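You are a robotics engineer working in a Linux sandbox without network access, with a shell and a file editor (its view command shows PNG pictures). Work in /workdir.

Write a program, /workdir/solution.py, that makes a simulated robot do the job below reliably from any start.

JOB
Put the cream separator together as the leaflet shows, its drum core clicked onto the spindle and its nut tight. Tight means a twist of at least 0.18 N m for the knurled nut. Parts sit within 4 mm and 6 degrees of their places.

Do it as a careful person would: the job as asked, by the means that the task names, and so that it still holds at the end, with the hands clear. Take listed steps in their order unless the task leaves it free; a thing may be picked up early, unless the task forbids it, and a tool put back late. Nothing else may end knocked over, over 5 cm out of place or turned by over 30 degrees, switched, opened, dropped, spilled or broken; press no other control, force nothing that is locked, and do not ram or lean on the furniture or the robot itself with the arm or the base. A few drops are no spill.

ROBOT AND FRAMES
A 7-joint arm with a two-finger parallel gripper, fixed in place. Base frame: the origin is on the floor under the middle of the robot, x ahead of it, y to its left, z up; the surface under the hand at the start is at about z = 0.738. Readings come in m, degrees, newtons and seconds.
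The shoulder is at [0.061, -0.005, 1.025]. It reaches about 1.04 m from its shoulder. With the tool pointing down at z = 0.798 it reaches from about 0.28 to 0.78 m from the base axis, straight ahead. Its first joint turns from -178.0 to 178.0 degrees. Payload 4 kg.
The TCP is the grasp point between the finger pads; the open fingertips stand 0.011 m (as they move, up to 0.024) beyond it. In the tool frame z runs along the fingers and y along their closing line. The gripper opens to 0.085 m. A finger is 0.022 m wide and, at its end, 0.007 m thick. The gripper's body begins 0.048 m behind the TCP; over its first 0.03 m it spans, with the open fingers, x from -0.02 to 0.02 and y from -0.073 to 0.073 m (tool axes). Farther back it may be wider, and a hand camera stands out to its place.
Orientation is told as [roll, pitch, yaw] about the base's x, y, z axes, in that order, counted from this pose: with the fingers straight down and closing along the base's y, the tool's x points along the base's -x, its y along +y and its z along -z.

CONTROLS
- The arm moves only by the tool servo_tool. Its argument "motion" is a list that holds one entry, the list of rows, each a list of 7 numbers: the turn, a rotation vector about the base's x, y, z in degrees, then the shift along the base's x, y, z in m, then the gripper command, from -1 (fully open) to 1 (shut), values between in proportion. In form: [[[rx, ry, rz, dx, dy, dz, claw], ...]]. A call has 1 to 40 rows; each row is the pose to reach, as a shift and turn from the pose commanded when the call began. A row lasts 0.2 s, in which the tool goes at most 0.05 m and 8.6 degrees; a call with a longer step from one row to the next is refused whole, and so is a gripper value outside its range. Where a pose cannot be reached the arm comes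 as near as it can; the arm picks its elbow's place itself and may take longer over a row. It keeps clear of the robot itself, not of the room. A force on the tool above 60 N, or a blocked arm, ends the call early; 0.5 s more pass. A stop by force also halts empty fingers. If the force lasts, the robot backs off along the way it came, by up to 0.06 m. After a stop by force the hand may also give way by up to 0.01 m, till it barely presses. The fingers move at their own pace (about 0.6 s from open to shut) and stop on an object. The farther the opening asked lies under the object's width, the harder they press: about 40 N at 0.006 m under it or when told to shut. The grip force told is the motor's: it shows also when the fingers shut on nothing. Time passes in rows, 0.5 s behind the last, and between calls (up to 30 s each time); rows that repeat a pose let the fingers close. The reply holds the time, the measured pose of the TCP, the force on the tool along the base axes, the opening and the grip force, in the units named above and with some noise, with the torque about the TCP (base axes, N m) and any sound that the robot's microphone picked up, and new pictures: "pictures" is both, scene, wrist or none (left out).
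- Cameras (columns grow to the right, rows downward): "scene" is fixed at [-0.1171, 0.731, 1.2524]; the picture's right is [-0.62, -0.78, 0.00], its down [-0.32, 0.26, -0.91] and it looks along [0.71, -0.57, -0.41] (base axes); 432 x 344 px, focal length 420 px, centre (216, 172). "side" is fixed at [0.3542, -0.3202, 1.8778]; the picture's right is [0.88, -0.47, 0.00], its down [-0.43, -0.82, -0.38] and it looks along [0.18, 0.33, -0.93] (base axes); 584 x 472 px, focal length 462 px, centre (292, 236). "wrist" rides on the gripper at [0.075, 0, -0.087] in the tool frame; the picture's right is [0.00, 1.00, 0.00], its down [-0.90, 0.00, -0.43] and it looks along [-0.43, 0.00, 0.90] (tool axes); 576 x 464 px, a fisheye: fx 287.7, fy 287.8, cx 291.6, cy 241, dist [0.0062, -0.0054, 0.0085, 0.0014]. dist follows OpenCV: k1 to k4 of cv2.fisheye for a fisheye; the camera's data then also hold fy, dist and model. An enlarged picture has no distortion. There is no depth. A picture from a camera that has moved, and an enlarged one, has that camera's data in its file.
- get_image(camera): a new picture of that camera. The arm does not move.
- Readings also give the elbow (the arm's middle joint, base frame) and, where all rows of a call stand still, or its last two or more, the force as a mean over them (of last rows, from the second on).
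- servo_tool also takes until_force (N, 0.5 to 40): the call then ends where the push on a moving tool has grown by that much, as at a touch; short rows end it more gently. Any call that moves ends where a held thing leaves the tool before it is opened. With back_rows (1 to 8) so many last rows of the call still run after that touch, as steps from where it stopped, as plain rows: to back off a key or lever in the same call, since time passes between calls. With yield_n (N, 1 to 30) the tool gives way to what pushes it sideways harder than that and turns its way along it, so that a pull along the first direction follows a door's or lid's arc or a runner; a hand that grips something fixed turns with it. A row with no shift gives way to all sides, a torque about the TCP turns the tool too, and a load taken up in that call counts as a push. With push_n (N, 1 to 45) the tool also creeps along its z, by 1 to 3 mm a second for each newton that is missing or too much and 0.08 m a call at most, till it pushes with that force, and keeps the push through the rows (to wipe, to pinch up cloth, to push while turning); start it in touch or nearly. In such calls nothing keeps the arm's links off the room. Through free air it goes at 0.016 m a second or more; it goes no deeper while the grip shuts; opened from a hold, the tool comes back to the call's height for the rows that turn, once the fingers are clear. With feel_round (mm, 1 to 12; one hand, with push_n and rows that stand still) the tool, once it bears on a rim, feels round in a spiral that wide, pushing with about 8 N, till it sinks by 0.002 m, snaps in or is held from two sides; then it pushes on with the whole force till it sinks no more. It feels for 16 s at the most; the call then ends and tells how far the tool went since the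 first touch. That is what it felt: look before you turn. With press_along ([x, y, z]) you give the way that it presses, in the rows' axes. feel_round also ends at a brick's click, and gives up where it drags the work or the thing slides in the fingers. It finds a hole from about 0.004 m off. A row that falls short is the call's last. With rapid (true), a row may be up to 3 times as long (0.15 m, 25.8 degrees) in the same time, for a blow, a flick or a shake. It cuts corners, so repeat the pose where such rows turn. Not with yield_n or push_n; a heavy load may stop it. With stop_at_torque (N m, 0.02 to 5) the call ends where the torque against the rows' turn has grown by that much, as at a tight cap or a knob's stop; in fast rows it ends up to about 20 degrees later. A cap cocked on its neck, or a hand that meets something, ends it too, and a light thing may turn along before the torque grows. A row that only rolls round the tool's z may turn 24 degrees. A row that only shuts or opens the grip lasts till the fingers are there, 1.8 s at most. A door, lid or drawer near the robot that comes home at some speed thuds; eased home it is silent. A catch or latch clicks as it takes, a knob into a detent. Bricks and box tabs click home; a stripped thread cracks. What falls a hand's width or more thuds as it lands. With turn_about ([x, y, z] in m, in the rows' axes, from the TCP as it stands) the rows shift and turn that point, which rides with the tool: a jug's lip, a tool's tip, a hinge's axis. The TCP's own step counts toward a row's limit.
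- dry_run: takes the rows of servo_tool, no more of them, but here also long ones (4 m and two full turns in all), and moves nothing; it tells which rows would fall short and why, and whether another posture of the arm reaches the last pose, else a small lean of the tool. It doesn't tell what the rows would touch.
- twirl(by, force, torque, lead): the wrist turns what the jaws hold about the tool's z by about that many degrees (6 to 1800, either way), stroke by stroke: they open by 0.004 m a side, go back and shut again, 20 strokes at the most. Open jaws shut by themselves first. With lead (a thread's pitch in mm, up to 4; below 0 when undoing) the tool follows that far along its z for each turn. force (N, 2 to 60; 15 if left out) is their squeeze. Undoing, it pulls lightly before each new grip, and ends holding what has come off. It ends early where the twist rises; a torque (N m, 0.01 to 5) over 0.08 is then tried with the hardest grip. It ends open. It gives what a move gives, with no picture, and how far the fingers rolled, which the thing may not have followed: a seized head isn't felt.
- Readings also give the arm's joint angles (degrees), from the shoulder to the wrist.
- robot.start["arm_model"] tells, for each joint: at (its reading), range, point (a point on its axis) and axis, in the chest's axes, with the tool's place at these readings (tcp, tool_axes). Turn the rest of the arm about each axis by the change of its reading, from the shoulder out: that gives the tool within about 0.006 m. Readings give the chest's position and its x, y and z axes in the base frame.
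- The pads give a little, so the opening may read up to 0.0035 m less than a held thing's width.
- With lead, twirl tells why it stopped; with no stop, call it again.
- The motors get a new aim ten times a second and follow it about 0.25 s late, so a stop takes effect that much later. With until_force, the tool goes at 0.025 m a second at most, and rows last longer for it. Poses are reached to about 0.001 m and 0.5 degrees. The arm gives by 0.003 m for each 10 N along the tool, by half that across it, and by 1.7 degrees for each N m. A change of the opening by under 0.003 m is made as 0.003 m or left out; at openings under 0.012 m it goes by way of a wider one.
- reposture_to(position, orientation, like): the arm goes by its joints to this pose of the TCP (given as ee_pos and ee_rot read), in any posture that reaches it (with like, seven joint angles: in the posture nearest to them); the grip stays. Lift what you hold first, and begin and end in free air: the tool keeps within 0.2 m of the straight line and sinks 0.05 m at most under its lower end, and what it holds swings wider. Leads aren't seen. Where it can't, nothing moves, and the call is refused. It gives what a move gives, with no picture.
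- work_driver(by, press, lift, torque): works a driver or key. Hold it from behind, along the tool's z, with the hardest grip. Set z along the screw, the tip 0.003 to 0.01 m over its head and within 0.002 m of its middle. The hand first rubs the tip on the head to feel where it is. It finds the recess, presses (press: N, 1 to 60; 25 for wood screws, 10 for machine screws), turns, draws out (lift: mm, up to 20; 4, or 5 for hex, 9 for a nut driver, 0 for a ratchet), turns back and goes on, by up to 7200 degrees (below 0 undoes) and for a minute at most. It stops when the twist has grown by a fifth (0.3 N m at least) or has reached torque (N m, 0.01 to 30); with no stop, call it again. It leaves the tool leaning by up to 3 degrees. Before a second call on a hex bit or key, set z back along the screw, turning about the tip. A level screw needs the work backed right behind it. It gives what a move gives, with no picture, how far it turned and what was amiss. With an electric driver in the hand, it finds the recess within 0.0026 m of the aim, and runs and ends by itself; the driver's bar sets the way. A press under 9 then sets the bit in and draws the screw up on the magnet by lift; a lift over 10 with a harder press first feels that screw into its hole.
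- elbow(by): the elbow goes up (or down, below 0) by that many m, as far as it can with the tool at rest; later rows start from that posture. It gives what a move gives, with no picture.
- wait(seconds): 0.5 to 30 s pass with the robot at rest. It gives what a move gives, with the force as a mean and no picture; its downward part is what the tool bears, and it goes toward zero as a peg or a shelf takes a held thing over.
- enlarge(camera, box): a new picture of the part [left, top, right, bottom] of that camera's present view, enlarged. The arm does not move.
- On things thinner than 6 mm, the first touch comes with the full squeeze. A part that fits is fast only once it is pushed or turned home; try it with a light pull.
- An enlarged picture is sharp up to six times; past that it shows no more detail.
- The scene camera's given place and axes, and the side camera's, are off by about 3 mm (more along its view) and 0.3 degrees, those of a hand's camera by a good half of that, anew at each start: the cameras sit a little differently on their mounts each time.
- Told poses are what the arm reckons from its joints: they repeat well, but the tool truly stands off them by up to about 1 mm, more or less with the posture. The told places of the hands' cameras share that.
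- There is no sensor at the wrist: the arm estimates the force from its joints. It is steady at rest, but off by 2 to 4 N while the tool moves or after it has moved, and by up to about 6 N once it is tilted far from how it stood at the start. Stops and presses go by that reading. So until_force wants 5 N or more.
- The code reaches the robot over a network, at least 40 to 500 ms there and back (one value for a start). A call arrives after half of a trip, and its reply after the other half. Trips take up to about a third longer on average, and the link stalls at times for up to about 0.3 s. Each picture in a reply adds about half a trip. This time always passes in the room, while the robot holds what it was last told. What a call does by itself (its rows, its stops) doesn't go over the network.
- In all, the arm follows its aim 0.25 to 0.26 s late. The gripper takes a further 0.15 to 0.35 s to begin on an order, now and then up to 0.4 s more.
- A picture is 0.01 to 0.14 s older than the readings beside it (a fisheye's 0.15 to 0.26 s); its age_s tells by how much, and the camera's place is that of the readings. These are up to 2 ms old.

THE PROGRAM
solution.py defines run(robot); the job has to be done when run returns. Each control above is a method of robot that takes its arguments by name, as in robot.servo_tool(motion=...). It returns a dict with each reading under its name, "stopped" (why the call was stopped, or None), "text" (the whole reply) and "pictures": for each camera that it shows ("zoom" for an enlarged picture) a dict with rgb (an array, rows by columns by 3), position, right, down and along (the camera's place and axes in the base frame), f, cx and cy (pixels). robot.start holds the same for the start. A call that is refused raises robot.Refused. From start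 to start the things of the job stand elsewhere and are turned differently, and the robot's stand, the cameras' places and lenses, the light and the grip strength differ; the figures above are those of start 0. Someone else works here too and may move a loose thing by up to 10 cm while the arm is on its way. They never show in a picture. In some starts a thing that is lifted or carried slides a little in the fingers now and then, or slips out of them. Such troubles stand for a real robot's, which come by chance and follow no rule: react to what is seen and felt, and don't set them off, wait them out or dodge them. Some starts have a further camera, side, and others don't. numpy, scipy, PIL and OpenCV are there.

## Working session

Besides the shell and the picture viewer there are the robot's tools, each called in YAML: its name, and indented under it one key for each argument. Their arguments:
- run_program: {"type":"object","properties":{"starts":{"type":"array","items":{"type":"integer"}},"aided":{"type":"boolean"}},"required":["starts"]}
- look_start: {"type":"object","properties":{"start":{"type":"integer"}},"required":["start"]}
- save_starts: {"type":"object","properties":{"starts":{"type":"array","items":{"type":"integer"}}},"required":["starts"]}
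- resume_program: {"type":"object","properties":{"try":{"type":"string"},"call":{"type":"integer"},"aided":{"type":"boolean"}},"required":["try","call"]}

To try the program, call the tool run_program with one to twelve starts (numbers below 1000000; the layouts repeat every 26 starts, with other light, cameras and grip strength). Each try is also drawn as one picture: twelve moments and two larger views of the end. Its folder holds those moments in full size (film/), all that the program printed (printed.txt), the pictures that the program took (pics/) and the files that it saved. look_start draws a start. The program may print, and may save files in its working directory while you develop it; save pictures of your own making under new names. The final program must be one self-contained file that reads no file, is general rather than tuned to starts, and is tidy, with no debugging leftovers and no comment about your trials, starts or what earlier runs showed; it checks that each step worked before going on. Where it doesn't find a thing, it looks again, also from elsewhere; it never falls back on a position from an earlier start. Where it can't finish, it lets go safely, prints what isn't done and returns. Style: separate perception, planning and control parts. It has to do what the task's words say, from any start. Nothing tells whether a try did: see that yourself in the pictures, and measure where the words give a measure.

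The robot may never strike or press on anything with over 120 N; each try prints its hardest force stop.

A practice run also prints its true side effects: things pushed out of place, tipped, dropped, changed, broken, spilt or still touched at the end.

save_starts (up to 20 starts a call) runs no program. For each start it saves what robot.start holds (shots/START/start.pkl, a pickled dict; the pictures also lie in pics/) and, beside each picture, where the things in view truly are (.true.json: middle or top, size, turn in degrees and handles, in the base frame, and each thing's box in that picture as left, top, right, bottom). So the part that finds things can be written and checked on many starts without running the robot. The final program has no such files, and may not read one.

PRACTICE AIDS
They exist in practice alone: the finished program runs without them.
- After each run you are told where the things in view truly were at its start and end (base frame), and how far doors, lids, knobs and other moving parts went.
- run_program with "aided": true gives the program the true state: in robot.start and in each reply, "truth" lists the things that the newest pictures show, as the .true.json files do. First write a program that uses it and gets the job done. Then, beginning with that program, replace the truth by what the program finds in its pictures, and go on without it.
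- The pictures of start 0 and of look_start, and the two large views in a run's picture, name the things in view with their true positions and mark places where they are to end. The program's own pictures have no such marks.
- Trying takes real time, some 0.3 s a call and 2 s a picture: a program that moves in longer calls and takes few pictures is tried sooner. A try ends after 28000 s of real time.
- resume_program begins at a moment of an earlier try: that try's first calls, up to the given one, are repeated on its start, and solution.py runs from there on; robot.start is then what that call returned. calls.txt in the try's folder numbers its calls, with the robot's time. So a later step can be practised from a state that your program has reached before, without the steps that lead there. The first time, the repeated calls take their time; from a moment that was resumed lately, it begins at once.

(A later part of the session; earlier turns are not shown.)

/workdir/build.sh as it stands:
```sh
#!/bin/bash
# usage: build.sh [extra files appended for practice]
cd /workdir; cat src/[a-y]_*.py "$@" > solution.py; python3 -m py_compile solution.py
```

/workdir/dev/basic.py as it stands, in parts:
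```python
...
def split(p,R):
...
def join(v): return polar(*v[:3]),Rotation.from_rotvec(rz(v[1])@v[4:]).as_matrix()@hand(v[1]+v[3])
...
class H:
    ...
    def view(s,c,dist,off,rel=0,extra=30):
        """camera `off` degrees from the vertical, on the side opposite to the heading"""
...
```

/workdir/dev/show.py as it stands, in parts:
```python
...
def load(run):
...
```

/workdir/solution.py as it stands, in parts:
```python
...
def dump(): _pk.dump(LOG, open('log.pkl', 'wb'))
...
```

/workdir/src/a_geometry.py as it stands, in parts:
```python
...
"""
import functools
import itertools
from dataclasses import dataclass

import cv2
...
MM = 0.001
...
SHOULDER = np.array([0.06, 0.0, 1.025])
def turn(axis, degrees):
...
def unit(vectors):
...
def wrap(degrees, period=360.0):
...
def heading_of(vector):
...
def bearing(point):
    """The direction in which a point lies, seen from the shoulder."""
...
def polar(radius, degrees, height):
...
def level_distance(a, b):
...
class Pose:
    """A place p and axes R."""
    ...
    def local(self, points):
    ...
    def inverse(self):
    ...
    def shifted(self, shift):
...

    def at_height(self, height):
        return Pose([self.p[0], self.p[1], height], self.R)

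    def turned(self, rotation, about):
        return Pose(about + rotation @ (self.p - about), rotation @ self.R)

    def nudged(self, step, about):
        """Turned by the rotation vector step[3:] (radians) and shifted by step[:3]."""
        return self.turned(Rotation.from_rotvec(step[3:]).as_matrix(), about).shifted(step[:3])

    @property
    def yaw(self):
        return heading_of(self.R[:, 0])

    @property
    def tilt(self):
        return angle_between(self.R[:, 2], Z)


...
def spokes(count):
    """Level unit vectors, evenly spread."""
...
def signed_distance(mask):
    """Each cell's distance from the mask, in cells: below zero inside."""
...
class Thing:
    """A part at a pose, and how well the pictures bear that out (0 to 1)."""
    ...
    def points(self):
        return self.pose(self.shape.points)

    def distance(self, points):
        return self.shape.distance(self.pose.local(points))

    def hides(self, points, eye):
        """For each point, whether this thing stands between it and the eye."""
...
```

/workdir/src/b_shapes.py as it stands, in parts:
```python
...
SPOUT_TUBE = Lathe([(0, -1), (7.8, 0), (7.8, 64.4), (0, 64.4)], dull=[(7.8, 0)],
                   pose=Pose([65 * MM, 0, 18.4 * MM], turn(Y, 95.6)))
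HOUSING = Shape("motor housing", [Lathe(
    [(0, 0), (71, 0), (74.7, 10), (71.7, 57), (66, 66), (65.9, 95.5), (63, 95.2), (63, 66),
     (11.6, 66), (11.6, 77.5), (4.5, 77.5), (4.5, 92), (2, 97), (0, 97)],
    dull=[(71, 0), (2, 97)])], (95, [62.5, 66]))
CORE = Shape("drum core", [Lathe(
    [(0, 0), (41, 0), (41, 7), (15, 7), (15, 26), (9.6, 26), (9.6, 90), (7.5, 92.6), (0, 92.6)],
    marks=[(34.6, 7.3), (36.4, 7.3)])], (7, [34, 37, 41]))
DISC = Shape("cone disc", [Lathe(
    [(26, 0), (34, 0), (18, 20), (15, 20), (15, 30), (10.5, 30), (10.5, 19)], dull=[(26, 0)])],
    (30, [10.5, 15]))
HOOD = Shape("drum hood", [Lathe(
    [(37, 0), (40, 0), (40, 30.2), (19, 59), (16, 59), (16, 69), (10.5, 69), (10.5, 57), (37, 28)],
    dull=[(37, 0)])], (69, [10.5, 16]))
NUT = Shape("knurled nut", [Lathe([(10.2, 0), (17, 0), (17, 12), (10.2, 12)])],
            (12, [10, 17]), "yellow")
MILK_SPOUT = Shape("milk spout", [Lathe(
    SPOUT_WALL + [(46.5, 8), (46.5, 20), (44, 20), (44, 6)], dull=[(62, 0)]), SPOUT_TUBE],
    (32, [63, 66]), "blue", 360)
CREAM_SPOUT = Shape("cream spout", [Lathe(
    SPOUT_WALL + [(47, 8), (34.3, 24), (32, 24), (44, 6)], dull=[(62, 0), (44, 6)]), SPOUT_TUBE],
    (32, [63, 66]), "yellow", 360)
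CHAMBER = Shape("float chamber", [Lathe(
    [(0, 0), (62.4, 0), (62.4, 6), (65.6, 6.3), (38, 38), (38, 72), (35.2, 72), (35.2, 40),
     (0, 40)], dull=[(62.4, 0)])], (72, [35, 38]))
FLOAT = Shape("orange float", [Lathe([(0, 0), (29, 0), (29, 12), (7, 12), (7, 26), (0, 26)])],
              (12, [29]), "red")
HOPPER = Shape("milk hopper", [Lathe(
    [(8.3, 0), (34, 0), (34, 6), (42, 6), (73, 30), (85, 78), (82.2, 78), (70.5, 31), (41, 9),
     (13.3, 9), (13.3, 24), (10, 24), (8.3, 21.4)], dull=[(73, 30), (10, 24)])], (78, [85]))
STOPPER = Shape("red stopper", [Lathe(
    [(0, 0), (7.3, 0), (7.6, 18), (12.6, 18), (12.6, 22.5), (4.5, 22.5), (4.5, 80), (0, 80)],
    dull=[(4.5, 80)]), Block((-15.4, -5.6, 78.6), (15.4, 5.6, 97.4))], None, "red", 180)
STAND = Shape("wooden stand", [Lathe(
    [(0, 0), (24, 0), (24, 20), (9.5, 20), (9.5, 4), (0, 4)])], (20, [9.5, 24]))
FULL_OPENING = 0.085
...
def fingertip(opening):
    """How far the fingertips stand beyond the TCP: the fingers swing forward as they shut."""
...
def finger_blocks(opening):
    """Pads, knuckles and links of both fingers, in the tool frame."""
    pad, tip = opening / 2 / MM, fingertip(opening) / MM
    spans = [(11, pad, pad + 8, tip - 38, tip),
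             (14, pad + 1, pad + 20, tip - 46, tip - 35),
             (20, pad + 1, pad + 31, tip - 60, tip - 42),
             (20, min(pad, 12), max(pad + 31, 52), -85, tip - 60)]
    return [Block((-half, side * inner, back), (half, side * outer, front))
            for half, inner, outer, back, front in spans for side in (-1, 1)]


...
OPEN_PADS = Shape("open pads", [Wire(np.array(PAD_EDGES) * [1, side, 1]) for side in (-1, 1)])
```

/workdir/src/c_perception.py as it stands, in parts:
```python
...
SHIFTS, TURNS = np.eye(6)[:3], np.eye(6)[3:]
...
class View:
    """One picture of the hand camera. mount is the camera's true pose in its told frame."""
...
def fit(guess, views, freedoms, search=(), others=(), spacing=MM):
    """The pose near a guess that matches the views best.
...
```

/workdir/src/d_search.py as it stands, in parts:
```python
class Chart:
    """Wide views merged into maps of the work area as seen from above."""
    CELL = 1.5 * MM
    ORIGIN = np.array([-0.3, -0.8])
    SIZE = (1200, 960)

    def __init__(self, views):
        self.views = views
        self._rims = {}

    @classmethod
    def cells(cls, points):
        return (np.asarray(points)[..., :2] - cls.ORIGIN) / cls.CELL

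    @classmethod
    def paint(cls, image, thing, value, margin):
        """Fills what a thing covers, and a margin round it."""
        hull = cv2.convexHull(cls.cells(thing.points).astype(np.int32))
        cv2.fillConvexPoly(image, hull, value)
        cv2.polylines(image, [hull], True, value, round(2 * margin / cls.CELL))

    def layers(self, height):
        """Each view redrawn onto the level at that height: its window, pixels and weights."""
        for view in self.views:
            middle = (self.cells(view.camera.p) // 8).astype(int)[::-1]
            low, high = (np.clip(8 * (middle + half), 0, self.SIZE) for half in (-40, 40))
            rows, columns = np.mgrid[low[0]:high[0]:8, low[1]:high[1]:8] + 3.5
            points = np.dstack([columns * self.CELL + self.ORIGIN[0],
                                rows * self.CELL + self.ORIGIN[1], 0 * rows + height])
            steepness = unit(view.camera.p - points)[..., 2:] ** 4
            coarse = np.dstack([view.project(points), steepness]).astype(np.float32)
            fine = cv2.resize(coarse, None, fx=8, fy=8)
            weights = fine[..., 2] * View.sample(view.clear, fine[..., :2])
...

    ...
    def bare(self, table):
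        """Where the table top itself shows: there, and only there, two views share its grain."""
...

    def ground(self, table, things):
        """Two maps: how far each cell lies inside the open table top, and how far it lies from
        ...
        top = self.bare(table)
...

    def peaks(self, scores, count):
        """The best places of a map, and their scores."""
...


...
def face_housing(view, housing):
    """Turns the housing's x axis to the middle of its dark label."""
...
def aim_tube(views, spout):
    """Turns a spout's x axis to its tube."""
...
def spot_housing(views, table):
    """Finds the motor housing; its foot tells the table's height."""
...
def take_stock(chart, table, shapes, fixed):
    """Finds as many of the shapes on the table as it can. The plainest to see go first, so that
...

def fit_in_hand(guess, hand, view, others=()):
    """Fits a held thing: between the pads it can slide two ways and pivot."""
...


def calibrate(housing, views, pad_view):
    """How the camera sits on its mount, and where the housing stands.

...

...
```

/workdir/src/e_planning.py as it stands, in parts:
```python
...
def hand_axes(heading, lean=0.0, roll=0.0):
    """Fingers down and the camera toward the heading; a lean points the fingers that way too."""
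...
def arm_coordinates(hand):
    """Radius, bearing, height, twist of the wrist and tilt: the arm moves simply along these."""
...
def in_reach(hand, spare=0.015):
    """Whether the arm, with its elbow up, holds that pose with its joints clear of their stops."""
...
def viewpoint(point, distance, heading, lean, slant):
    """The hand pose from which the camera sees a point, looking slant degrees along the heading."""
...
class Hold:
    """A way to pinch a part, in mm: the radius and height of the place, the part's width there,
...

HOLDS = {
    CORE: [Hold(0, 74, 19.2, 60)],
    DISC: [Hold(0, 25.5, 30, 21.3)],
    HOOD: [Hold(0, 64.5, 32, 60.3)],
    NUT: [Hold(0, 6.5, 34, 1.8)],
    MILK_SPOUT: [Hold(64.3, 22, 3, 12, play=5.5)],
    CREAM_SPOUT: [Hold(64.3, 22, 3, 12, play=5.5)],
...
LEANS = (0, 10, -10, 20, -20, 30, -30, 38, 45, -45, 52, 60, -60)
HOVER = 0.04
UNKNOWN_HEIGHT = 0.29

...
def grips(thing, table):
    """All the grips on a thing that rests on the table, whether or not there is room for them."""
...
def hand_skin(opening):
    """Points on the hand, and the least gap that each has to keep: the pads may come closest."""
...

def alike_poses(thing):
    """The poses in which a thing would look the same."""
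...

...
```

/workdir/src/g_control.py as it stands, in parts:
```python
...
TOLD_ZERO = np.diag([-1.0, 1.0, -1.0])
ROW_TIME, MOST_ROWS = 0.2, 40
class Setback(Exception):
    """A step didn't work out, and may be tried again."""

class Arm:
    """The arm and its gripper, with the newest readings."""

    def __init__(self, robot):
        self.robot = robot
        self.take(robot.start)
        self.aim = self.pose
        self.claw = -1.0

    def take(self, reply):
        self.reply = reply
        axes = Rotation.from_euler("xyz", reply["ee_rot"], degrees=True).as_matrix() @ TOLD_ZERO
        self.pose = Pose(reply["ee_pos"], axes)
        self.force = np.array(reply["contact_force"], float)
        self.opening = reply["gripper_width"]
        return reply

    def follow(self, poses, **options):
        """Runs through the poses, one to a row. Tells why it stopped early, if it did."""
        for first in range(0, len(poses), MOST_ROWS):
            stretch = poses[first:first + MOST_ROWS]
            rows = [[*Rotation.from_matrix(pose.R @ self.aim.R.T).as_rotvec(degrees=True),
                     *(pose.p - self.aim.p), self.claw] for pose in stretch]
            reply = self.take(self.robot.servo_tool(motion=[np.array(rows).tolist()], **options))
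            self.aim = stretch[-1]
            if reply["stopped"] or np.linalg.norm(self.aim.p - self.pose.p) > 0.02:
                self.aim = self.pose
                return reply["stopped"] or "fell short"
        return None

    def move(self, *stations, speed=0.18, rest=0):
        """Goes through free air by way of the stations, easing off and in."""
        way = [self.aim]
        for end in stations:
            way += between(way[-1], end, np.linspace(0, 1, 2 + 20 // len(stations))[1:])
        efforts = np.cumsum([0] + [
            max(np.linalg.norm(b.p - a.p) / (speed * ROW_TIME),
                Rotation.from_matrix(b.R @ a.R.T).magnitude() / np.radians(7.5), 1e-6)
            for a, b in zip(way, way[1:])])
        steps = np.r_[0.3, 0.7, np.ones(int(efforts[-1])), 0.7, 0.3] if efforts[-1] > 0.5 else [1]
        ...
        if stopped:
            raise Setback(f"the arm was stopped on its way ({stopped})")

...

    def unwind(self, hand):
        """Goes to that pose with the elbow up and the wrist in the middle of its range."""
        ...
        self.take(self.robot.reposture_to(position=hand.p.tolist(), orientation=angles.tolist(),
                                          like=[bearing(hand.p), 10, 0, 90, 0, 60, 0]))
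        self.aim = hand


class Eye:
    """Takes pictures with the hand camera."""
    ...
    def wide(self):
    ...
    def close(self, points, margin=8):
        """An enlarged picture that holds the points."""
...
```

View /workdir/my/t.jpg

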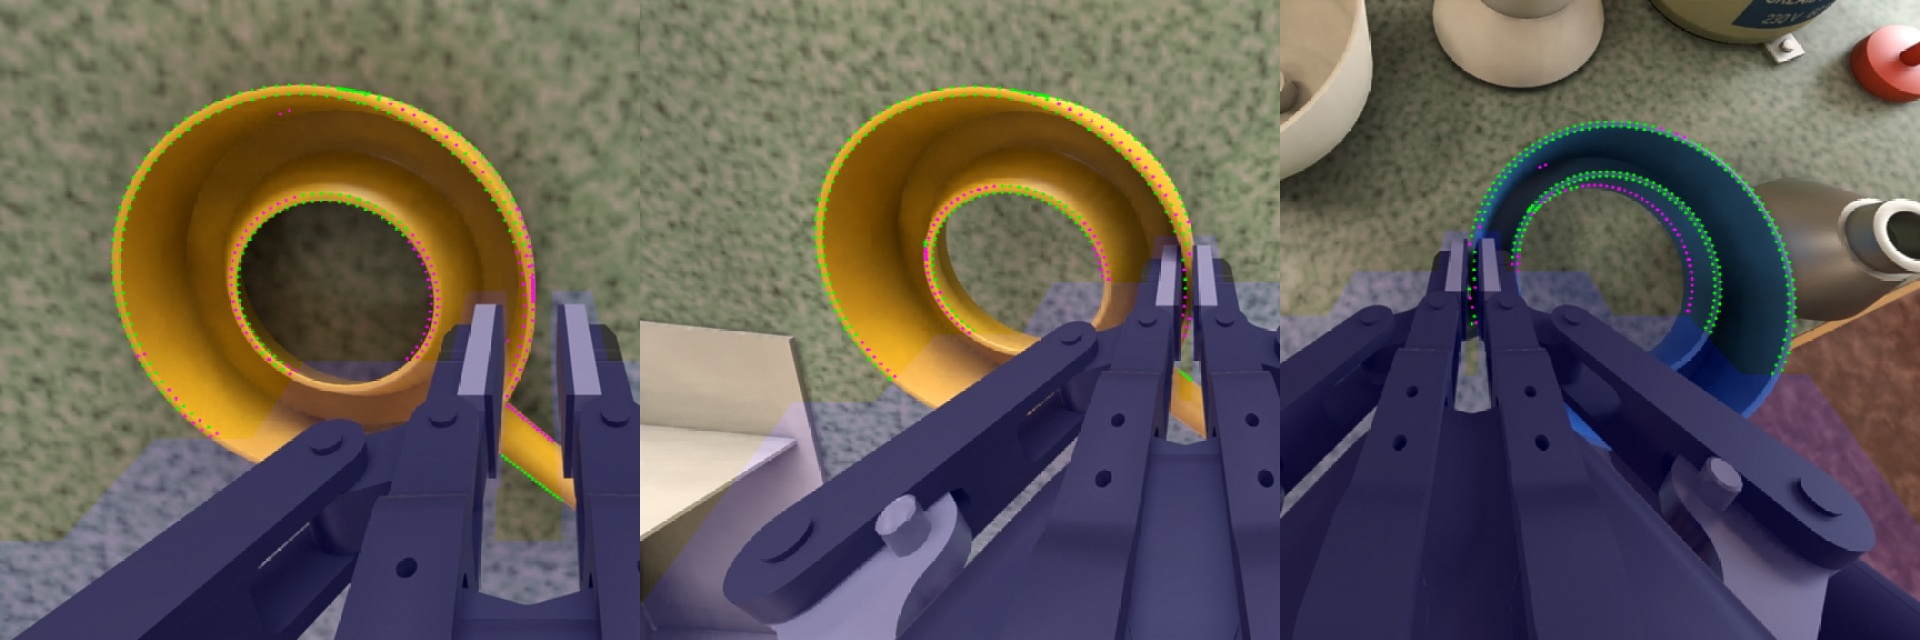

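```bash
cd /workdir && python3 - <<'E'
p='src/b_shapes.py'; s=open(p).read()
s=s.replace('(44, 20), (44, 6)], dull=[(62, 0)]), SPOUT_TUBE],\n    (32, [63, 66]), "blue"','(44, 20), (44, 6)], dull=[(62, 0), (44, 6)]), SPOUT_TUBE],\n    (32, [63, 66]), "blue"')
s=s.replace('(34.3, 24), (32, 24)','(35, 24), (32.2, 24)').replace('(82.2, 78)','(82.5, 78)')
s=s.replace('(35.2, 72), (35.2, 40),\n     (0, 40)]','(35.3, 72), (35.3, 36.5),\n     (0, 36.5)]')
s=s.replace('''             (20, pad + 1, pad + 31, tip - 60, tip - 42),
             (20, min(pad, 12), max(pad + 31, 52), -85, tip - 60)]''','''             (14, pad + 1, pad + 30, tip - 60, tip - 44),
             (14, pad + 1, max(pad + 31, 52), -85, tip - 60),
             (20, pad + 1, pad + 14, tip - 60, tip - 42),
             (20, min(pad, 13), pad + 14, -85, tip - 60)]''')
open(p,'w').write(s)

p='src/a_geometry.py'; s=open(p).read()
s=s.replace('''    @property
    def radius(self):''','''    @functools.cached_property
    def fine_points(self):
        return np.vstack([solid.skin(2.5 * MM) for solid in self.solids])

    @property
    def radius(self):''')
s=s.replace('''    @property
    def yaw(self):''','''    def step_to(self, other):
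        return np.r_[other.p - self.p, Rotation.from_matrix(other.R @ self.R.T).as_rotvec()]

    @property
    def yaw(self):''')
s=s.replace('''    def at_height(self, height):
        return Pose([self.p[0], self.p[1], height], self.R)

''','')
s=s.replace('''        return self.pose(self.shape.points)
''','''        return self.pose(self.shape.points)

    @property
    def top(self):
        return self.points[:, 2].max()
''')
open(p,'w').write(s)

p='src/d_search.py'; s=open(p).read()
a=s.index('    @classmethod\n    def paint'); b=s.index('    def layers')
s=s[:a]+'''    @classmethod
    def read(cls, image, points):
        """A map's values under the points."""
        cells = np.clip(np.rint(cls.cells(points))[..., ::-1], 0, np.array(cls.SIZE) - 1)
        return image[tuple(np.moveaxis(cells.astype(int), -1, 0))]

    @classmethod
    def disc(cls, radius):
        return cv2.getStructuringElement(cv2.MORPH_ELLIPSE, (2 * round(radius / cls.CELL) + 1,) * 2)

'''+s[b:]
a=s.index('    def ground'); b=s.index('    def peaks')
s=s[:a]+'''    def table_top(self, table, things):
        """Where the table is bare, or covered by one of the things."""
        top = self.bare(table)
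        for thing in things:
            cv2.fillConvexPoly(top, cv2.convexHull(self.cells(thing.points).astype(np.int32)), 1)
        _, labels, stats, _ = cv2.connectedComponentsWithStats(cv2.dilate(top, self.disc(3 * MM)))
        top[stats[labels, cv2.CC_STAT_AREA] * self.CELL ** 2 < 0.01] = 0
        for operation in (cv2.MORPH_CLOSE, cv2.MORPH_OPEN):
            top = cv2.morphologyEx(top, operation, self.disc(15 * MM))
        return top

    @classmethod
    def beyond(cls, top):
        """What isn't table top and lies past the table's near edge: anything may stand there."""
        fan = dict(center=tuple(cls.cells(SHOULDER)), maxRadius=900)
        rays = cv2.warpPolar(top, (900, 2000), flags=cv2.WARP_FILL_OUTLIERS, **fan)
        past = cv2.warpPolar(np.maximum.accumulate(rays, axis=1), cls.SIZE[::-1],
                             flags=cv2.WARP_FILL_OUTLIERS | cv2.WARP_INVERSE_MAP, **fan)
        return cv2.morphologyEx(past & ~top, cv2.MORPH_OPEN, cls.disc(15 * MM))

'''+s[b:]
a=s.index('def fit_in_hand'); b=s.index('def calibrate')
s=s[:a]+'''def swivel(thing, axis, through):
    """A thing's turn about an axis through a point, as a motion."""
    return np.r_[np.cross(axis, thing.middle - through), axis]


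def fit_in_hand(guess, hand, view):
    """Fits a held thing. Between the pads it can slide two ways and pivot; it rolls but little."""
    pinch, closing = hand(0.016 * Z), hand.R[:, 1]
    pivot = swivel(guess, closing, pinch)
    roll = swivel(guess, unit(np.cross(closing, guess.pose.R[:, 2])), pinch)
    freedoms = np.eye(6) if guess.shape.period == 360 else np.vstack([SHIFTS, pivot, roll])
    along_x, _, along_z = hand.R.T @ SHIFTS
    search = np.array([along_x * 3 * MM, along_z * 4 * MM, pivot * 0.06])
    thing = fit(guess, [view], freedoms, [*search, roll * 0.03], spacing=0.9 * MM)
    if thing.match < 0.7:
        wider = fit(guess, [view], freedoms, search * [[4], [4], [7]], spacing=1.8 * MM)
        wider = fit(wider, [view], freedoms, [*search / 2, roll * 0.05], spacing=0.9 * MM)
        thing = max(thing, wider, key=lambda thing: thing.match)
    return thing


def fit_freely(guess, views, others):
    """Fits a thing that may be shifted, tilted and turned a little."""
    thing = fit(guess, views, np.eye(6), SHIFTS * 5 * MM, others)
    if thing.match < 0.7:
        tilted = fit(guess, views, np.eye(6), [*SHIFTS * 5 * MM, *TURNS[:2] * 0.1], others, 2 * MM)
        thing = max(thing, tilted, key=lambda thing: thing.match)
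    if SPOUT_TUBE in guess.shape.solids:
        return fit(aim_tube(views, thing), views, np.eye(6), [TURNS[2] * 0.04], others)
    if guess.shape.period:
        return fit(thing, views, np.eye(6), [TURNS[2] * np.pi / 2], others)
    return thing


'''+s[b:]
open(p,'w').write(s)

p='src/e_planning.py'; s=open(p).read()
s=s.replace('Hold(64.3, 22, 3, 12, play=5.5)','Hold(64, 22, 5, 12, play=5, angles=OFF_THE_TUBE)')
s=s.replace('HOLDS = {','OFF_THE_TUBE = range(-45, 226, 15)\nHOLDS = {')
s=s.replace('HOVER = 0.04\n','HOVER = 0.022\nLOW_LIFT = 0.012\n')
s=s[:s.index('def alike_poses')]+'''def alike(thing):
    """The thing in each of the poses in which it looks the same."""
    return [Thing(thing.shape, thing.pose * Pose(R=turn(Z, angle)))
            for angle in np.arange(0, 360, thing.shape.period or 15)]


def hover(thing, grip):
    """The pose straight over a grip at which the fingertips are clear of the thing."""
    hand = thing.pose * grip.hand
    return hand.shifted((thing.top + HOVER - hand(hand_skin(grip.opening)[0])[:, 2].min()) * Z)


def gap_to(things, points, least=0.0):
    """By how much the points are farther from the things than they have to be."""
    gaps = np.ones(len(points))
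    for thing in things:
        near = np.linalg.norm(points - thing.middle, axis=1) < thing.shape.size + 0.03
        gaps[near] = np.minimum(gaps[near], thing.distance(points[near]))
    return np.min(gaps - least)


def skyline(things, margin):
    """A map of the height of the things within a margin of each cell."""
    heights = np.zeros(Chart.SIZE, np.float32)
    for thing in things:
        points = thing.pose(thing.shape.fine_points)
        columns, rows = np.rint(Chart.cells(points)).astype(int).T
        np.maximum.at(heights, (rows % Chart.SIZE[0], columns % Chart.SIZE[1]), points[:, 2])
    return cv2.dilate(heights, Chart.disc(margin))


def twist_cost(hand):
    return (arm_coordinates(hand)[3] / 120) ** 2


@dataclass
class Transfer:
    """How to take a thing to a goal. aside is the level way by which it is first drawn out from
    under or beside something."""

    grip: Grip
    aside: np.ndarray
    goal: Thing
    cost: float


class Bench:
    """What is known of the workplace: the stack built so far, the loose things, the table top."""

    def __init__(self, housing):
        self.housing = housing
        self.table = housing.pose.p[2]
        self.stack = [housing]
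        self.loose = []
        self.top = np.zeros(Chart.SIZE, np.uint8)
        self.from_edge = self.from_unknown = None

    def widen_top(self, top):
        self.top = self.top | top
        self.from_edge = -signed_distance(self.top) * Chart.CELL
        self.from_unknown = signed_distance(Chart.beyond(self.top)) * Chart.CELL

    def after(self, seats):
        """The bench as it will be once those seats are filled."""
        later = copy.copy(self)
        later.stack = self.stack + seats
        later.loose = [thing for thing in self.loose
                       if all(thing.shape is not seat.shape for seat in seats)]
        return later

    def others(self, thing=None):
        return [other for other in self.loose + self.stack if other is not thing]

    def on_stack(self, thing):
        return level_distance(thing.pose.p, self.housing.pose.p) < 0.03

    def rise_over(self, goal):
        """How far over its goal a part is brought before it is let down."""
        top = max(thing.top for thing in self.stack) if self.on_stack(goal) else self.table
        return top + HOVER - goal.points[:, 2].min()

    def crowding(self, things, points, least=0.0):
        """The cost of coming near the things or the unknown: infinite where one is touched."""
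        gap = gap_to(things, points, least)
        low = points[points[:, 2] < self.table + UNKNOWN_HEIGHT]
        unknown = Chart.read(self.from_unknown, low).min(initial=1.0)
        if gap < 0:
            return np.inf
        return 4 * max(1 - gap / 0.016, 0) ** 3 + 4 * max(1 - unknown / 0.025, 0) ** 2

    def cost_at(self, thing, grip, rise):
        """How awkward a grip is, with the way so far up from it: infinite if it can't be done."""
        hand = thing.pose * grip.hand
        if not (in_reach(hand) and in_reach(hand.shifted(rise * Z))):
            return np.inf
        skin, least = hand_skin(grip.opening)
        points = hand(skin)
        if np.min(points[:, 2] - least) < self.table or gap_to(self.stack, points, least) < 0:
            return np.inf
        beside = [other for other in self.others(thing)
                  if not (self.on_stack(thing) and other in self.stack)]
        return self.crowding(beside, points, least) + twist_cost(hand) + (not in_reach(hand, 0.03))

    def landing(self, goal, grip, limit=np.inf):
        """The cost of setting a part down in that grip, and the goal as it is best turned."""
        best, rise = None, self.rise_over(goal)
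        for turned in sorted(alike(goal), key=lambda thing: twist_cost(thing.pose * grip.hand)):
            if twist_cost(turned.pose * grip.hand) < limit:
                cost = self.cost_at(turned, grip, rise)
                limit, best = (cost, turned) if cost < limit else (limit, best)
        return limit, best

    def ways_out(self, thing, rising):
        """The level ways that a thing can be drawn before it goes up, each with its cost."""
        away, others = heading_of(thing.middle - self.housing.pose.p), self.others(thing)
        if self.on_stack(thing):
            return [(0.0, np.zeros(3))]
        ways = [(rising(thing.points), np.zeros(3))]
        for length, angle in itertools.product((0.02, 0.045, 0.08), range(-90, 91, 30)):
            aside = length * turn(Z, away + angle)[:, 0]
            swept_points = [thing.points + LOW_LIFT * Z + share * aside for share in (0.4, 0.7, 1)]
            ways.append((0.8 + 8 * length + self.crowding(others, np.vstack(swept_points))
                         - self.crowding([], thing.points) + rising(swept_points[-1]), aside))
        return sorted(ways, key=lambda way: way[0])[:8]

    def transfer(self, thing, goal):
        """The best way to take a thing to a goal in one grip, or None."""
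        others = self.others(thing)
        skylines = [(cost, skyline(others, margin * MM))
                    for cost, margin in ((np.inf, 3), (2.5, 7), (1.0, 16))]

        def rising(points):
            return 0.0 if self.on_stack(thing) else sum(
                cost for cost, tops in skylines if np.any(Chart.read(tops, points) > points[:, 2]))

        best, ways = Transfer(None, None, None, np.inf), self.ways_out(thing, rising)
        for grip in sorted(grips(thing, self.table), key=lambda grip: grip.cost):
            if grip.cost + ways[0][0] >= best.cost:
                break
            hand, (skin, least) = thing.pose * grip.hand, hand_skin(grip.opening)
            points, up = hand(skin), hover(thing, grip).p - hand.p
            taking = grip.cost + self.cost_at(thing, grip, up[2])
            if taking + ways[0][0] >= best.cost or gap_to([thing], points, least) < 0:
                continue
            setting, turned = self.landing(goal, grip, best.cost - taking - ways[0][0])
            for cost, aside in ways if turned else ():
                cost += taking + setting + rising(points + aside)
                if aside.any() and cost < best.cost:
                    cost += max(self.crowding(others, points + aside / 2 + lift, least)
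                                for lift in (LOW_LIFT * Z, up))
                if cost < best.cost and in_reach(hand.shifted(up + aside)):
                    best = Transfer(grip, aside, turned, cost)
        return best if best.grip else None

    def free_places(self, thing, seats):
        """The thing standing at roomy places on the table, the handiest first. They are clear of
        all that will be built on the seats."""
        taken = (skyline(self.others(thing) + seats, 3 * MM) > 0).astype(np.uint8)
        room = np.minimum(signed_distance(taken) * Chart.CELL, self.from_edge)
        places = []
        for radius, toward in itertools.product(np.arange(0.36, 0.66, 0.025), range(-90, 140, 3)):
            place = polar(radius, toward, self.table)
            from_stack = level_distance(place, self.housing.pose.p)
            if Chart.read(room, place) < thing.shape.radius + 0.01 or from_stack < 0.15:
                continue
            for yaw in (0, 60, -60, 120, -120) if thing.shape.period else (0,):
                axes = turn(Z, thing.pose.yaw + toward - bearing(thing.middle) + yaw)
                placed = Thing(thing.shape, Pose(place, axes))
                gap = Chart.read(room, placed.points).min()
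                if gap > 0.012:
                    places.append((level_distance(place, thing.middle) + abs(yaw) / 2000
                                   - 8 * min(gap, 0.06) - 2 * min(from_stack, 0.24), placed))
        return [placed for _, placed in sorted(places, key=lambda place: place[0])]

    def stopover(self, thing, seats):
        """The best way to stand a thing where it is easy to take again, or None."""
        plans = (self.transfer(thing, place) for place in self.free_places(thing, seats)[:24:3])
        return min(filter(None, itertools.islice(filter(None, plans), 3)),
                   key=lambda plan: plan.cost, default=None)

    def route(self, start, end, skin):
        """Hand poses from start to end: up, over all that stands between, and down.

        skin holds points on the hand and its load, in the tool frame.
        """
        safe = np.maximum(skyline(self.others(), 14 * MM), self.table + STOPPER.height) + 0.02
        safe[self.from_unknown < -8 * MM] = self.table + UNKNOWN_HEIGHT
        shares, routes = np.linspace(0, 1, 61), []
        for inward in (0, 0.06, 0.12, 0.2, 0.28):
            way = np.linspace(arm_coordinates(start), arm_coordinates(end), len(shares))
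            way[:, 0] -= inward * (1 - (2 * shares - 1) ** 4)
            needed = way[:, 2] + [np.max(Chart.read(safe, points) - points[:, 2], initial=0)
                                  for points in (hand_at(place)(skin) for place in way)]
            way[:, 2] = np.minimum(np.maximum.accumulate(needed),
                                   np.maximum.accumulate(needed[::-1])[::-1])
            way[:, 2] = np.max(way[:, 2] - 0.4 * np.abs(shares[:, None] - shares), axis=1)
            poses = [start, *map(hand_at, way), end]
            length = sum(np.linalg.norm(b.p - a.p) for a, b in zip(poses, poses[1:]))
            routes.append((length + sum(not in_reach(pose, 0.005) for pose in poses), poses[1:]))
        return min(routes, key=lambda route: route[0])[1]


'''
s=s.replace('min(filter(None, itertools.islice(filter(None, plans), 3)),','min(itertools.islice(filter(None, plans), 3),')
open(p,'w').write(s)
p='src/a_geometry.py'; s=open(p).read()
s=s.replace('import functools\n','import copy\nimport functools\n'); open(p,'w').write(s)

p='src/g_control.py'; s=open(p).read()
a=s.index('class Arm:'); b=s.index('    def move(')
s=s[:a]+'''class Arm:
    """The arm and its gripper, with the newest readings.

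    aim is the pose that the arm was last told to hold. After a stop it isn't known, so it is
    reckoned anew from the readings at the ends of the next moves through free air.
    """

    def __init__(self, robot):
        self.robot = robot
        self.heard = []
        self.claw = -1.0
        self.take(robot.start)

    def take(self, reply, aim=None):
        axes = Rotation.from_euler("xyz", reply["ee_rot"], degrees=True).as_matrix() @ TOLD_ZERO
        self.pose = Pose(reply["ee_pos"], axes)
        self.force = np.array(reply["contact_force"], float)
        self.opening = reply["gripper_width"]
        if reply.get("heard"):
            self.heard.append(str(reply["heard"]))
        if aim is None or reply.get("stopped") or np.linalg.norm(aim.p - self.pose.p) > 0.025:
            self.aim, self.readings = self.pose, 0
        else:
            self.aim = aim
        return reply

    def follow(self, poses, **options):
        """Runs through the poses, one to a row. Tells why it stopped early, if it did."""
        for first in range(0, len(poses), MOST_ROWS):
            stretch = poses[first:first + MOST_ROWS]
            rows = [[*np.degrees(step[3:]), *step[:3], self.claw]
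                    for step in map(self.aim.step_to, stretch)]
            reply = self.robot.servo_tool(motion=[np.array(rows).tolist()], **options)
            self.take(reply, stretch[-1])
            if self.aim is not stretch[-1]:
                return reply["stopped"] or "it fell short"
        return None

'''+s[b:]
a=s.index('''            raise Setback(f"the arm was'''); b=s.index('    def unwind')
s=s[:a]+'''            raise Setback(f"the arm didn't get there ({stopped})")
        self.readings += 1
        share = max(1 / self.readings, 0.15)
        self.aim = self.aim.nudged(share * self.aim.step_to(self.pose), self.aim.p)

    def feel_to(self, hand, force=8, step=4 * MM):
        """Goes straight to that pose, unless it meets that force first. Tells why it stopped."""
        count = int(np.linalg.norm(hand.p - self.aim.p) / step) + 2
        places = np.linspace(self.aim.p, hand.p, count)[1:]
        return self.follow([Pose(place, hand.R) for place in places], until_force=force)

    def ask_opening(self, opening):
        """Sets the opening that the fingers take during the next move."""
        self.claw = float(np.clip(1 - 2 * opening / FULL_OPENING, -1, 1))

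    def grip(self, opening):
        self.ask_opening(opening)
        self.follow([self.aim])

    def screw(self, degrees, torque, lead):
        """Turns what is between the fingers. Tells whether the twist rose to that torque."""
        reply = self.take(self.robot.twirl(by=degrees, force=20, torque=torque, lead=lead))
        self.ask_opening(self.opening)
        return "torque asked for" in (reply["stopped"] or "")

'''+s[b:]
s=s.replace('''0, 60, 0]))
        self.aim = hand
''','''0, 60, 0]))
''')
open(p,'w').write(s)
E
cat > src/h_job.py <<'E'
# ----------------------------------------------------------------------------------------------
# Job
# ----------------------------------------------------------------------------------------------

# The leaflet: each part, its foot's height in mm over the housing's, its turn from the label.
LEAFLET = [(CORE, 79, 0), (DISC, 86.5, 0), (DISC, 98.5, 0), (DISC, 110.5, 0), (HOOD, 86.5, 0),
           (NUT, 155.7, 0), (MILK_SPOUT, 89.5, -90), (CREAM_SPOUT, 115.5, 90), (CHAMBER, 141.5, 0),
           (FLOAT, 178, 0), (HOPPER, 207.5, 0), (STOPPER, 213.5, 90)]
UNFASTENED = {CORE: 2 * MM, NUT: 4 * MM}  # how far over its seat a part rests until it is fastened
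NUT_TORQUE, NUT_LEAD = 0.3, 1.5
ATTEMPTS = 7
SEEN = 0.5  # the match above which a close look has found a part


def misfit(thing, seat):
    """How far a thing is off its seat: under 1 if it sits well."""
    off = seat.pose.local(thing.pose.p)
    yaw = wrap(thing.pose.yaw - seat.pose.yaw, seat.shape.period) if seat.shape.period else 0
    return max(np.hypot(*off[:2]) / (3 * MM), abs(off[2]) / (2.2 * MM), thing.pose.tilt / 4,
               abs(yaw) / 3)


class Job:
    """Builds the separator part by part."""

    def __init__(self, robot):
        self.arm = Arm(robot)
        self.eye = Eye(self.arm)
        self.bench = None
        self.seats = []        # the seats that are still empty, in the leaflet's order
        self.load = None       # the shape and grip of the part in the hand
        self.rounds = 0        # how often the table was searched

    # Looking

    def scan(self, stations, height):
        """Wide views from these radii and bearings."""
        views = []
        for radius, toward in stations:
            self.arm.move(Pose(polar(radius, toward, height), hand_axes(toward, 25)), rest=1)
            views.append(self.eye.wide())
        return views

    def find_housing(self):
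        toward, views = bearing(self.arm.pose.p), []
        self.arm.unwind(Pose(polar(0.36, toward, TOLD_TABLE + 0.3), hand_axes(toward, 25)))
        for aside in (0, -25, 25, -50, -75, 50, 75):
            views += self.scan([(0.36, toward + aside)], TOLD_TABLE + 0.3)
            housing = spot_housing(views, TOLD_TABLE) if len(views) > 1 else None
            if housing and housing.match > 0.45:
                return housing
        raise Setback("the motor housing is nowhere to be seen")

    def set_up(self):
        """Finds the housing and its label, and learns how the camera sits on the hand."""
        housing = self.find_housing()
        toward, rim = bearing(housing.pose.p), housing.pose(HOUSING.height * Z)
        self.arm.move(viewpoint(housing.middle, 0.36, toward, 35, 35), rest=1)
        label = self.eye.close(housing.points)
        pads = self.eye.close(self.arm.pose(OPEN_PADS.points), 20)
        views = []
        for distance, twist, lean, slant in ((0.26, -80, 35, 25), (0.18, -80, 5, 0),
                                             (0.17, 0, 25, 10), (0.18, 80, 5, 0),
                                             (0.26, 80, 35, 25)):
            hand = viewpoint(rim, distance, toward + twist, lean, slant)
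            if in_reach(hand):
                self.arm.move(hand, rest=1)
                views.append(self.eye.close(housing.points[HOUSING.points[:, 2] > 0.07]))
        self.eye.mount, housing = calibrate(housing, views, pads)
        label.camera = label.told * self.eye.mount
        faced = face_housing(label, housing)
        if housing.match < 0.5 or faced.match < 0.3:
            raise Setback("the motor housing and its label can't be made out")
        self.bench = Bench(faced)
        self.seats = [Thing(shape, faced.pose * Pose(height * MM * Z, turn(Z, yaw)))
                      for shape, height, yaw in LEAFLET]

    def search_table(self):
        """Finds the loose things afresh, from other places each time."""
        bench, toward = self.bench, bearing(self.bench.housing.pose.p)
        shift, spread = ((0, 1), (0.04, 0.85), (-0.03, 1.2))[self.rounds % 3]
        self.rounds += 1
        stations = [(radius + shift, toward + aside * spread) for radius, aside in (
            (0.36, 4), (0.36, -18), (0.36, -42), (0.62, -42), (0.62, -20), (0.62, 2), (0.62, 22),
            (0.36, 28))]
        height = max(bench.table + 0.31, bench.stack[-1].top + 0.06)
        self.arm.ask_opening(FULL_OPENING)
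        if bench.top.any():
            self.go(Pose(polar(*stations[0], height), hand_axes(stations[0][1], 25)))
        chart = Chart(self.scan(stations, height))
        wanted = [seat.shape for seat in self.seats] + [STAND]
        bench.loose = take_stock(chart, bench.table, wanted, bench.stack)
        bench.widen_top(chart.table_top(bench.table, bench.loose + [bench.housing]))

    def inspect(self, expected):
        """Looks at a part from two sides. Tells how it stands, or None if it isn't there."""
        top, views = expected.pose(expected.shape.height * Z), []
        self.arm.ask_opening(FULL_OPENING)
        for twist in (-50, 50):
            self.go(viewpoint(top, 0.19 + expected.shape.size / 2, bearing(top) + twist, 35, 22))
            views.append(self.eye.close(expected.points, 20))
        thing = fit_freely(expected, views, self.bench.stack)
        return thing if thing.match > SEEN else None

    def look_at_load(self):
        """Sees how the part sits in the hand, and notes that grip."""
        shape, grip = self.load
        guess = Thing(shape, self.arm.pose * grip.hand.inverse())
        thing = fit_in_hand(guess, self.arm.pose, self.eye.close(guess.points, 25))
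        if not self.holding() or thing.match < SEEN:
            raise Setback(f"the {shape.name} isn't in the hand as it was taken")
        self.load = shape, replace(grip, hand=thing.pose.inverse() * self.arm.pose)
        return thing

    # Handling

    def holding(self):
        return self.load is not None and self.arm.opening > 1.2 * MM

    def go(self, hand):
        """Takes the hand and its load to that pose, over whatever is in the way."""
        opening = self.load[1].opening if self.load else FULL_OPENING
        skin = [hand_skin(opening)[0][::3], hand_skin(0.0)[0][::9]]
        if self.load:
            skin.append(self.load[1].hand.local(self.load[0].points))
        self.arm.move(*self.bench.route(self.arm.aim, hand, np.vstack(skin)), rest=1)

    def pick(self, thing, plan):
        arm, bench, grip = self.arm, self.bench, plan.grip
        arm.ask_opening(grip.opening)
        self.go(hover(thing, grip).shifted(plan.aside))
        seen = fit_again(thing, self.eye.close(thing.points, 15), bench.others(thing))
        if seen.match < SEEN:
            raise Setback(f"the {thing.shape.name} isn't where it was")
        hand, over = seen.pose * grip.hand, hover(seen, grip)
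        arm.move(over, over.shifted(-0.014 * Z), speed=0.06)
        if arm.feel_to(hand):
            raise Setback(f"the fingers met something on their way to the {thing.shape.name}")
        arm.grip(0)
        if abs(arm.opening - grip.width) > 3.5 * MM or arm.opening < 1.2 * MM:
            arm.grip(grip.opening)
            raise Setback(f"the fingers didn't close on the {thing.shape.name}")
        bench.loose.remove(thing)
        self.load = thing.shape, grip
        lift = bench.rise_over(seen) if bench.on_stack(seen) else LOW_LIFT
        arm.move(hand.shifted(lift * Z), hand.shifted(lift * Z + plan.aside),
                 hand.shifted((lift + 0.01) * Z + plan.aside), speed=0.04)

    def put(self, goal):
        """Lets the load down onto the goal, lets go of it and draws the hand up."""
        arm, rise = self.arm, self.bench.rise_over(goal)
        self.go((goal.pose * self.load[1].hand).shifted(rise * Z))
        for aside in np.vstack([np.zeros((2, 3)), 1.3 * MM * spokes(4)]):
            self.look_at_load()
            hand = (goal.pose * self.load[1].hand).shifted(aside)
            if not in_reach(hand, 0):
                raise Setback(f"the {goal.shape.name} has turned too far in the hand")
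            arm.move(hand.shifted((rise - 0.008) * Z), hand.shifted((rise - 0.017) * Z), speed=0.04)
            stopped = arm.feel_to(hand.shifted(-MM * Z), step=3 * MM)
            if self.holding() and stopped and arm.pose.p[2] > hand.p[2] + 1.5 * MM:
                if self.look_at_load().pose.p[2] > goal.pose.p[2] + 2 * MM:
                    arm.move(arm.aim.shifted((hand.p[2] + rise - arm.aim.p[2]) * Z), speed=0.04)
                    continue
            self.let_go()
            arm.move(arm.aim.shifted((max(rise, 0.05) + 0.005) * Z), speed=0.06)
            return
        raise Setback(f"the {goal.shape.name} doesn't go down into its place")

    def let_go(self):
        self.arm.grip(self.load[1].opening)
        self.load = None

    def carry(self, thing, plan):
        if plan is None:
            raise Setback(f"there is no way to take the {thing.shape.name}")
        self.pick(thing, plan)
        self.put(plan.goal)
        if not self.bench.on_stack(plan.goal):
            self.bench.loose.insert(0, plan.goal)

    def recover(self):
        """Gets the hand empty and up, and forgets where the loose things were."""
        arm = self.arm
        arm.move(arm.aim.shifted(0.03 * Z), speed=0.04)
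        if self.holding():
            shape, grip = self.load
            held = Thing(shape, arm.pose * grip.hand.inverse())
            for place in self.bench.free_places(held, self.seats):
                _, turned = self.bench.landing(place, grip)
                if turned:
                    self.go((turned.pose * grip.hand).shifted(0.04 * Z))
                    arm.feel_to((turned.pose * grip.hand).shifted(-0.005 * Z))
                    break
            self.let_go()
            arm.move(arm.aim.shifted(0.05 * Z), speed=0.06)
        self.load = None

    # Fastening

    def upright_hand(self, point):
        return Pose(point, hand_axes(bearing(point)))

    def click_core(self, core):
        """Presses on the core's post with shut fingers, harder and harder, until it clicks."""
        arm = self.arm
        touch = self.upright_hand(core.pose((CORE.height + fingertip(0)) * Z))
        arm.ask_opening(0)
        self.go(touch.shifted(0.025 * Z))
        arm.move(touch.shifted(0.004 * Z), speed=0.06)
        for depth in np.arange(4, 20, 2.5) * MM:
            if self.clicked() or arm.force[2] > 50:
                break
            arm.follow([touch.shifted(-(depth - MM) * Z), touch.shifted(-depth * Z)])
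        arm.move(touch.shifted(0.03 * Z), speed=0.06)
        if not self.clicked():
            raise Setback("the drum core didn't click")

    def clicked(self):
        return any("snap" in sound or "click" in sound for sound in self.arm.heard)

    def tighten_nut(self, nut):
        arm, hold = self.arm, HOLDS[NUT][0]
        hand = self.upright_hand(nut.pose.p + (hold.floor * MM + fingertip(hold.width * MM)) * Z)
        arm.ask_opening((hold.width + 2 * hold.play) * MM)
        self.go(hand.shifted(0.035 * Z))
        arm.move(hand.shifted(0.015 * Z), speed=0.06)
        if arm.feel_to(hand):
            raise Setback("the fingers met something on their way to the nut")
        tight = any(arm.screw(1800, NUT_TORQUE, NUT_LEAD) for _ in range(3))
        arm.move(arm.aim.shifted(0.04 * Z), speed=0.06)
        if not tight:
            raise Setback("the nut doesn't get tight")

    # Steps

    def find(self, shape):
        if all(thing.shape is not shape for thing in self.bench.loose):
            self.search_table()
        for thing in self.bench.loose:
            if thing.shape is shape:
                return thing
        raise Setback(f"the {shape.name} is nowhere to be seen")

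    def make_room(self):
        """Moves away each part that the stack would shut in by the time that it is due."""
        for index, seat in list(enumerate(self.seats))[1:]:
            thing = self.find(seat.shape)
            if level_distance(thing.middle, seat.pose.p) < 0.25:
                later = self.bench.after(self.seats[:index]).transfer(thing, seat)
                if later is None or later.cost > 8:
                    plan = self.bench.stopover(thing, self.seats)
                    if plan and (later is None or plan.cost < later.cost - 3):
                        self.carry(thing, plan)

    def bring(self, rest):
        """Brings a part onto the stack, by way of the table if one grip won't do."""
        thing = self.find(rest.shape)
        plan = self.bench.transfer(thing, rest)
        if plan is None:
            self.carry(thing, self.bench.stopover(thing, self.seats))
            thing = self.find(rest.shape)
            plan = self.bench.transfer(thing, rest)
        self.arm.heard.clear()
        self.carry(thing, plan)

    def fit_part(self, seat, again):
        """One attempt at a step of the leaflet; again tells that an earlier one went wrong."""
        rest = Thing(seat.shape, seat.pose.shifted(UNFASTENED.get(seat.shape, 0) * Z))
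        thing = self.inspect(rest) if again else None
        if again:
            self.search_table()
        if thing is None or min(misfit(thing, rest), misfit(thing, seat)) > 1:
            if thing:
                self.bench.loose.insert(0, thing)
            elif seat.shape in (MILK_SPOUT, HOPPER):
                self.make_room()
            self.bring(rest)
            thing = self.inspect(rest)
        if thing and seat.shape in UNFASTENED and misfit(thing, rest) < 2.5:
            (self.click_core if seat.shape is CORE else self.tighten_nut)(thing)
            thing = self.inspect(seat)
        if thing is None or misfit(thing, seat) > 1:
            raise Setback(f"the {seat.shape.name} doesn't sit as it should")
        self.bench.stack.append(self.seats.pop(0))

    def persist(self, step):
        for attempt in range(ATTEMPTS):
            try:
                return step(attempt > 0)
            except (Setback, self.arm.robot.Refused) as trouble:
                print(f"Setback: {trouble}.")
                self.recover()
        raise Setback("too many setbacks")

    def build(self):
        self.persist(lambda again: self.set_up())
        while self.seats:
            self.persist(functools.partial(self.fit_part, self.seats[0]))


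def run(robot):
    job = Job(robot)
    try:
        job.build()
    except (Setback, robot.Refused) as trouble:
        left = [seat.shape for seat in job.seats] or [shape for shape, _, _ in LEAFLET]
        print(f"Not done ({trouble}):", ", ".join(shape.name for shape in left))
    else:
        print("The cream separator is put together.")
E
python3 - <<'E'
p='/workdir/src/a_geometry.py'; s=open(p).read()
s=s.replace('import dataclass\n','import dataclass, replace\n').replace('1.025])\n','1.025])\nTOLD_TABLE = 0.738\n'); open(p,'w').write(s)
p='/workdir/src/d_search.py'; s=open(p).read()
s=s.replace('''def swivel(''','''def fit_again(thing, view, others):
    """Fits a resting thing once more in a close view: it keeps its height and its tilt."""
    if thing.shape.period is None and thing.pose.tilt < 10:
        return fit(thing, [view], SHIFTS[:2], SHIFTS[:2] * 5 * MM, others)
    freedoms = np.vstack([SHIFTS[:2], TURNS[2]])
    return fit(thing, [view], freedoms, freedoms * [[5 * MM], [5 * MM], [0.08]], others)


def swivel(''')
open(p,'w').write(s)
E
cat > src/z_debug.py <<'E'


import pickle as _pk, time as _tm, builtins as _bi
LOG = []
def note(*a):
    open('notes.txt', 'a').write(' '.join('[' + ' '.join('%.1f' % v for v in x) + ']' if isinstance(x, np.ndarray) else ('%.2f' % x if isinstance(x, float) else str(x)) for x in a) + '\n')
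def print(*a):
    note('!!', *a); _bi.print(*[str(x)[:110] for x in a])
_view_init = View.__init__
def _vi(self, picture, opening, mount):
    _view_init(self, picture, opening, mount)
    self.index = len(LOG)
    LOG.append(dict(picture, w=opening, mount=(mount.p, mount.R), fits=[]))
View.__init__ = _vi
def mark(view, thing, label=''):
    LOG[view.index]['fits'].append((label, thing.shape.name, thing.pose.p, thing.pose.R, thing.match))
def rv(R): return Rotation.from_matrix(R).as_rotvec(degrees=True)
def _wrap(owner, name, after):
    f = owner[name] if isinstance(owner, dict) else getattr(owner, name)
    def g(*a, **k):
        t0 = _tm.process_time(); r = f(*a, **k); _S['dt'] = _tm.process_time() - t0; after(r, *a, **k); return r
    owner.__setitem__(name, g) if isinstance(owner, dict) else setattr(owner, name, g)
_S = {}
def _take(r, s, reply, aim=None):
    _S['reply'] = reply
    if 'fingers rolled' in reply: note('  twirl t', reply['t'], reply['fingers rolled'], reply['strokes'], s.pose.p * 1e3, reply['stopped'], reply.get('heard', ''))
_wrap(Arm, 'take', _take)
_wrap(Arm, 'follow', lambda r, s, poses, **o: note('    t', _S['reply']['t'], 'n', len(poses), 'feel' if o else '', 'p', s.pose.p * 1e3, 'err', (s.pose.p - poses[-1].p) * 1e3, 'F', s.force, 'w %.1f' % (s.opening * 1e3), (r or '')[:75], 'HEARD ' + str(_S['reply']['heard']) if _S['reply'].get('heard') else ''))
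def _co(h):
    c = arm_coordinates(h); return 'r%.2f tw%.0f lean%.0f' % (c[0], c[3], np.degrees(np.linalg.norm(c[4:])))
_wrap(Bench, 'transfer', lambda r, s, t, g: note('plan', t.shape.name, 'stack' if s.on_stack(g) else 'table', 'n', len(s.stack), *(['None'] if r is None else [_co(t.pose * r.grip.hand), '->', _co(r.goal.pose * r.grip.hand), 'aside', r.aside * 1e3, 'cost', float(r.cost)]), 'cpu', _S['dt']))
_G = globals()
_wrap(_G, 'fit_again', lambda r, t, v, o: (mark(v, r, 'pick'), note('  seen', v.index, (r.pose.p - t.pose.p) * 1e3, wrap(r.pose.yaw - t.pose.yaw), 'm', r.match)))
_wrap(_G, 'fit_in_hand', lambda r, g, h, v: (mark(v, r, 'held'), note('  held', v.index, (r.pose(g.pose.local(h(.016 * Z))) - h(.016 * Z)) @ h.R * 1e3, rv(r.pose.R @ g.pose.R.T) @ h.R, 'm', r.match)))
_wrap(_G, 'fit_freely', lambda r, g, V, o: ([mark(v, r, 'insp') for v in V], note('  insp', g.shape.name, V[0].index, (r.pose.p - g.pose.p) * 1e3, 'tilt', r.pose.tilt, 'yaw', wrap(r.pose.yaw - g.pose.yaw), 'm', r.match, 'cpu', _S['dt'])))
_wrap(_G, 'take_stock', lambda r, c, *a: note('stock', c.views[0].index, *['%s %.0f,%.0f %.2f' % (t.shape.name.split()[-1], *t.pose.p[:2] * 1e3, t.match) for t in r], 'cpu', _S['dt']))
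_wrap(_G, 'spot_housing', lambda r, *a: r and note('spot housing', r.pose.p * 1e3, r.match))
_wrap(_G, 'face_housing', lambda r, v, h: (mark(v, r, 'label'), note('housing', r.pose.p * 1e3, r.pose.yaw, r.match, h.match)))
_run = run
def run(robot):
    try: _run(robot)
    finally:
        note('end cpu', _tm.process_time(), 'pictures', len(LOG))
        _pk.dump(LOG, open('log.pkl', 'wb'))
E
./build.sh src/z_debug.py; df -h /workdir | tail -1; du -sh runs/010_start0
```

```text
/dev/vda        252G  1.9G   80G   3% /
83M	runs/010_start0
```

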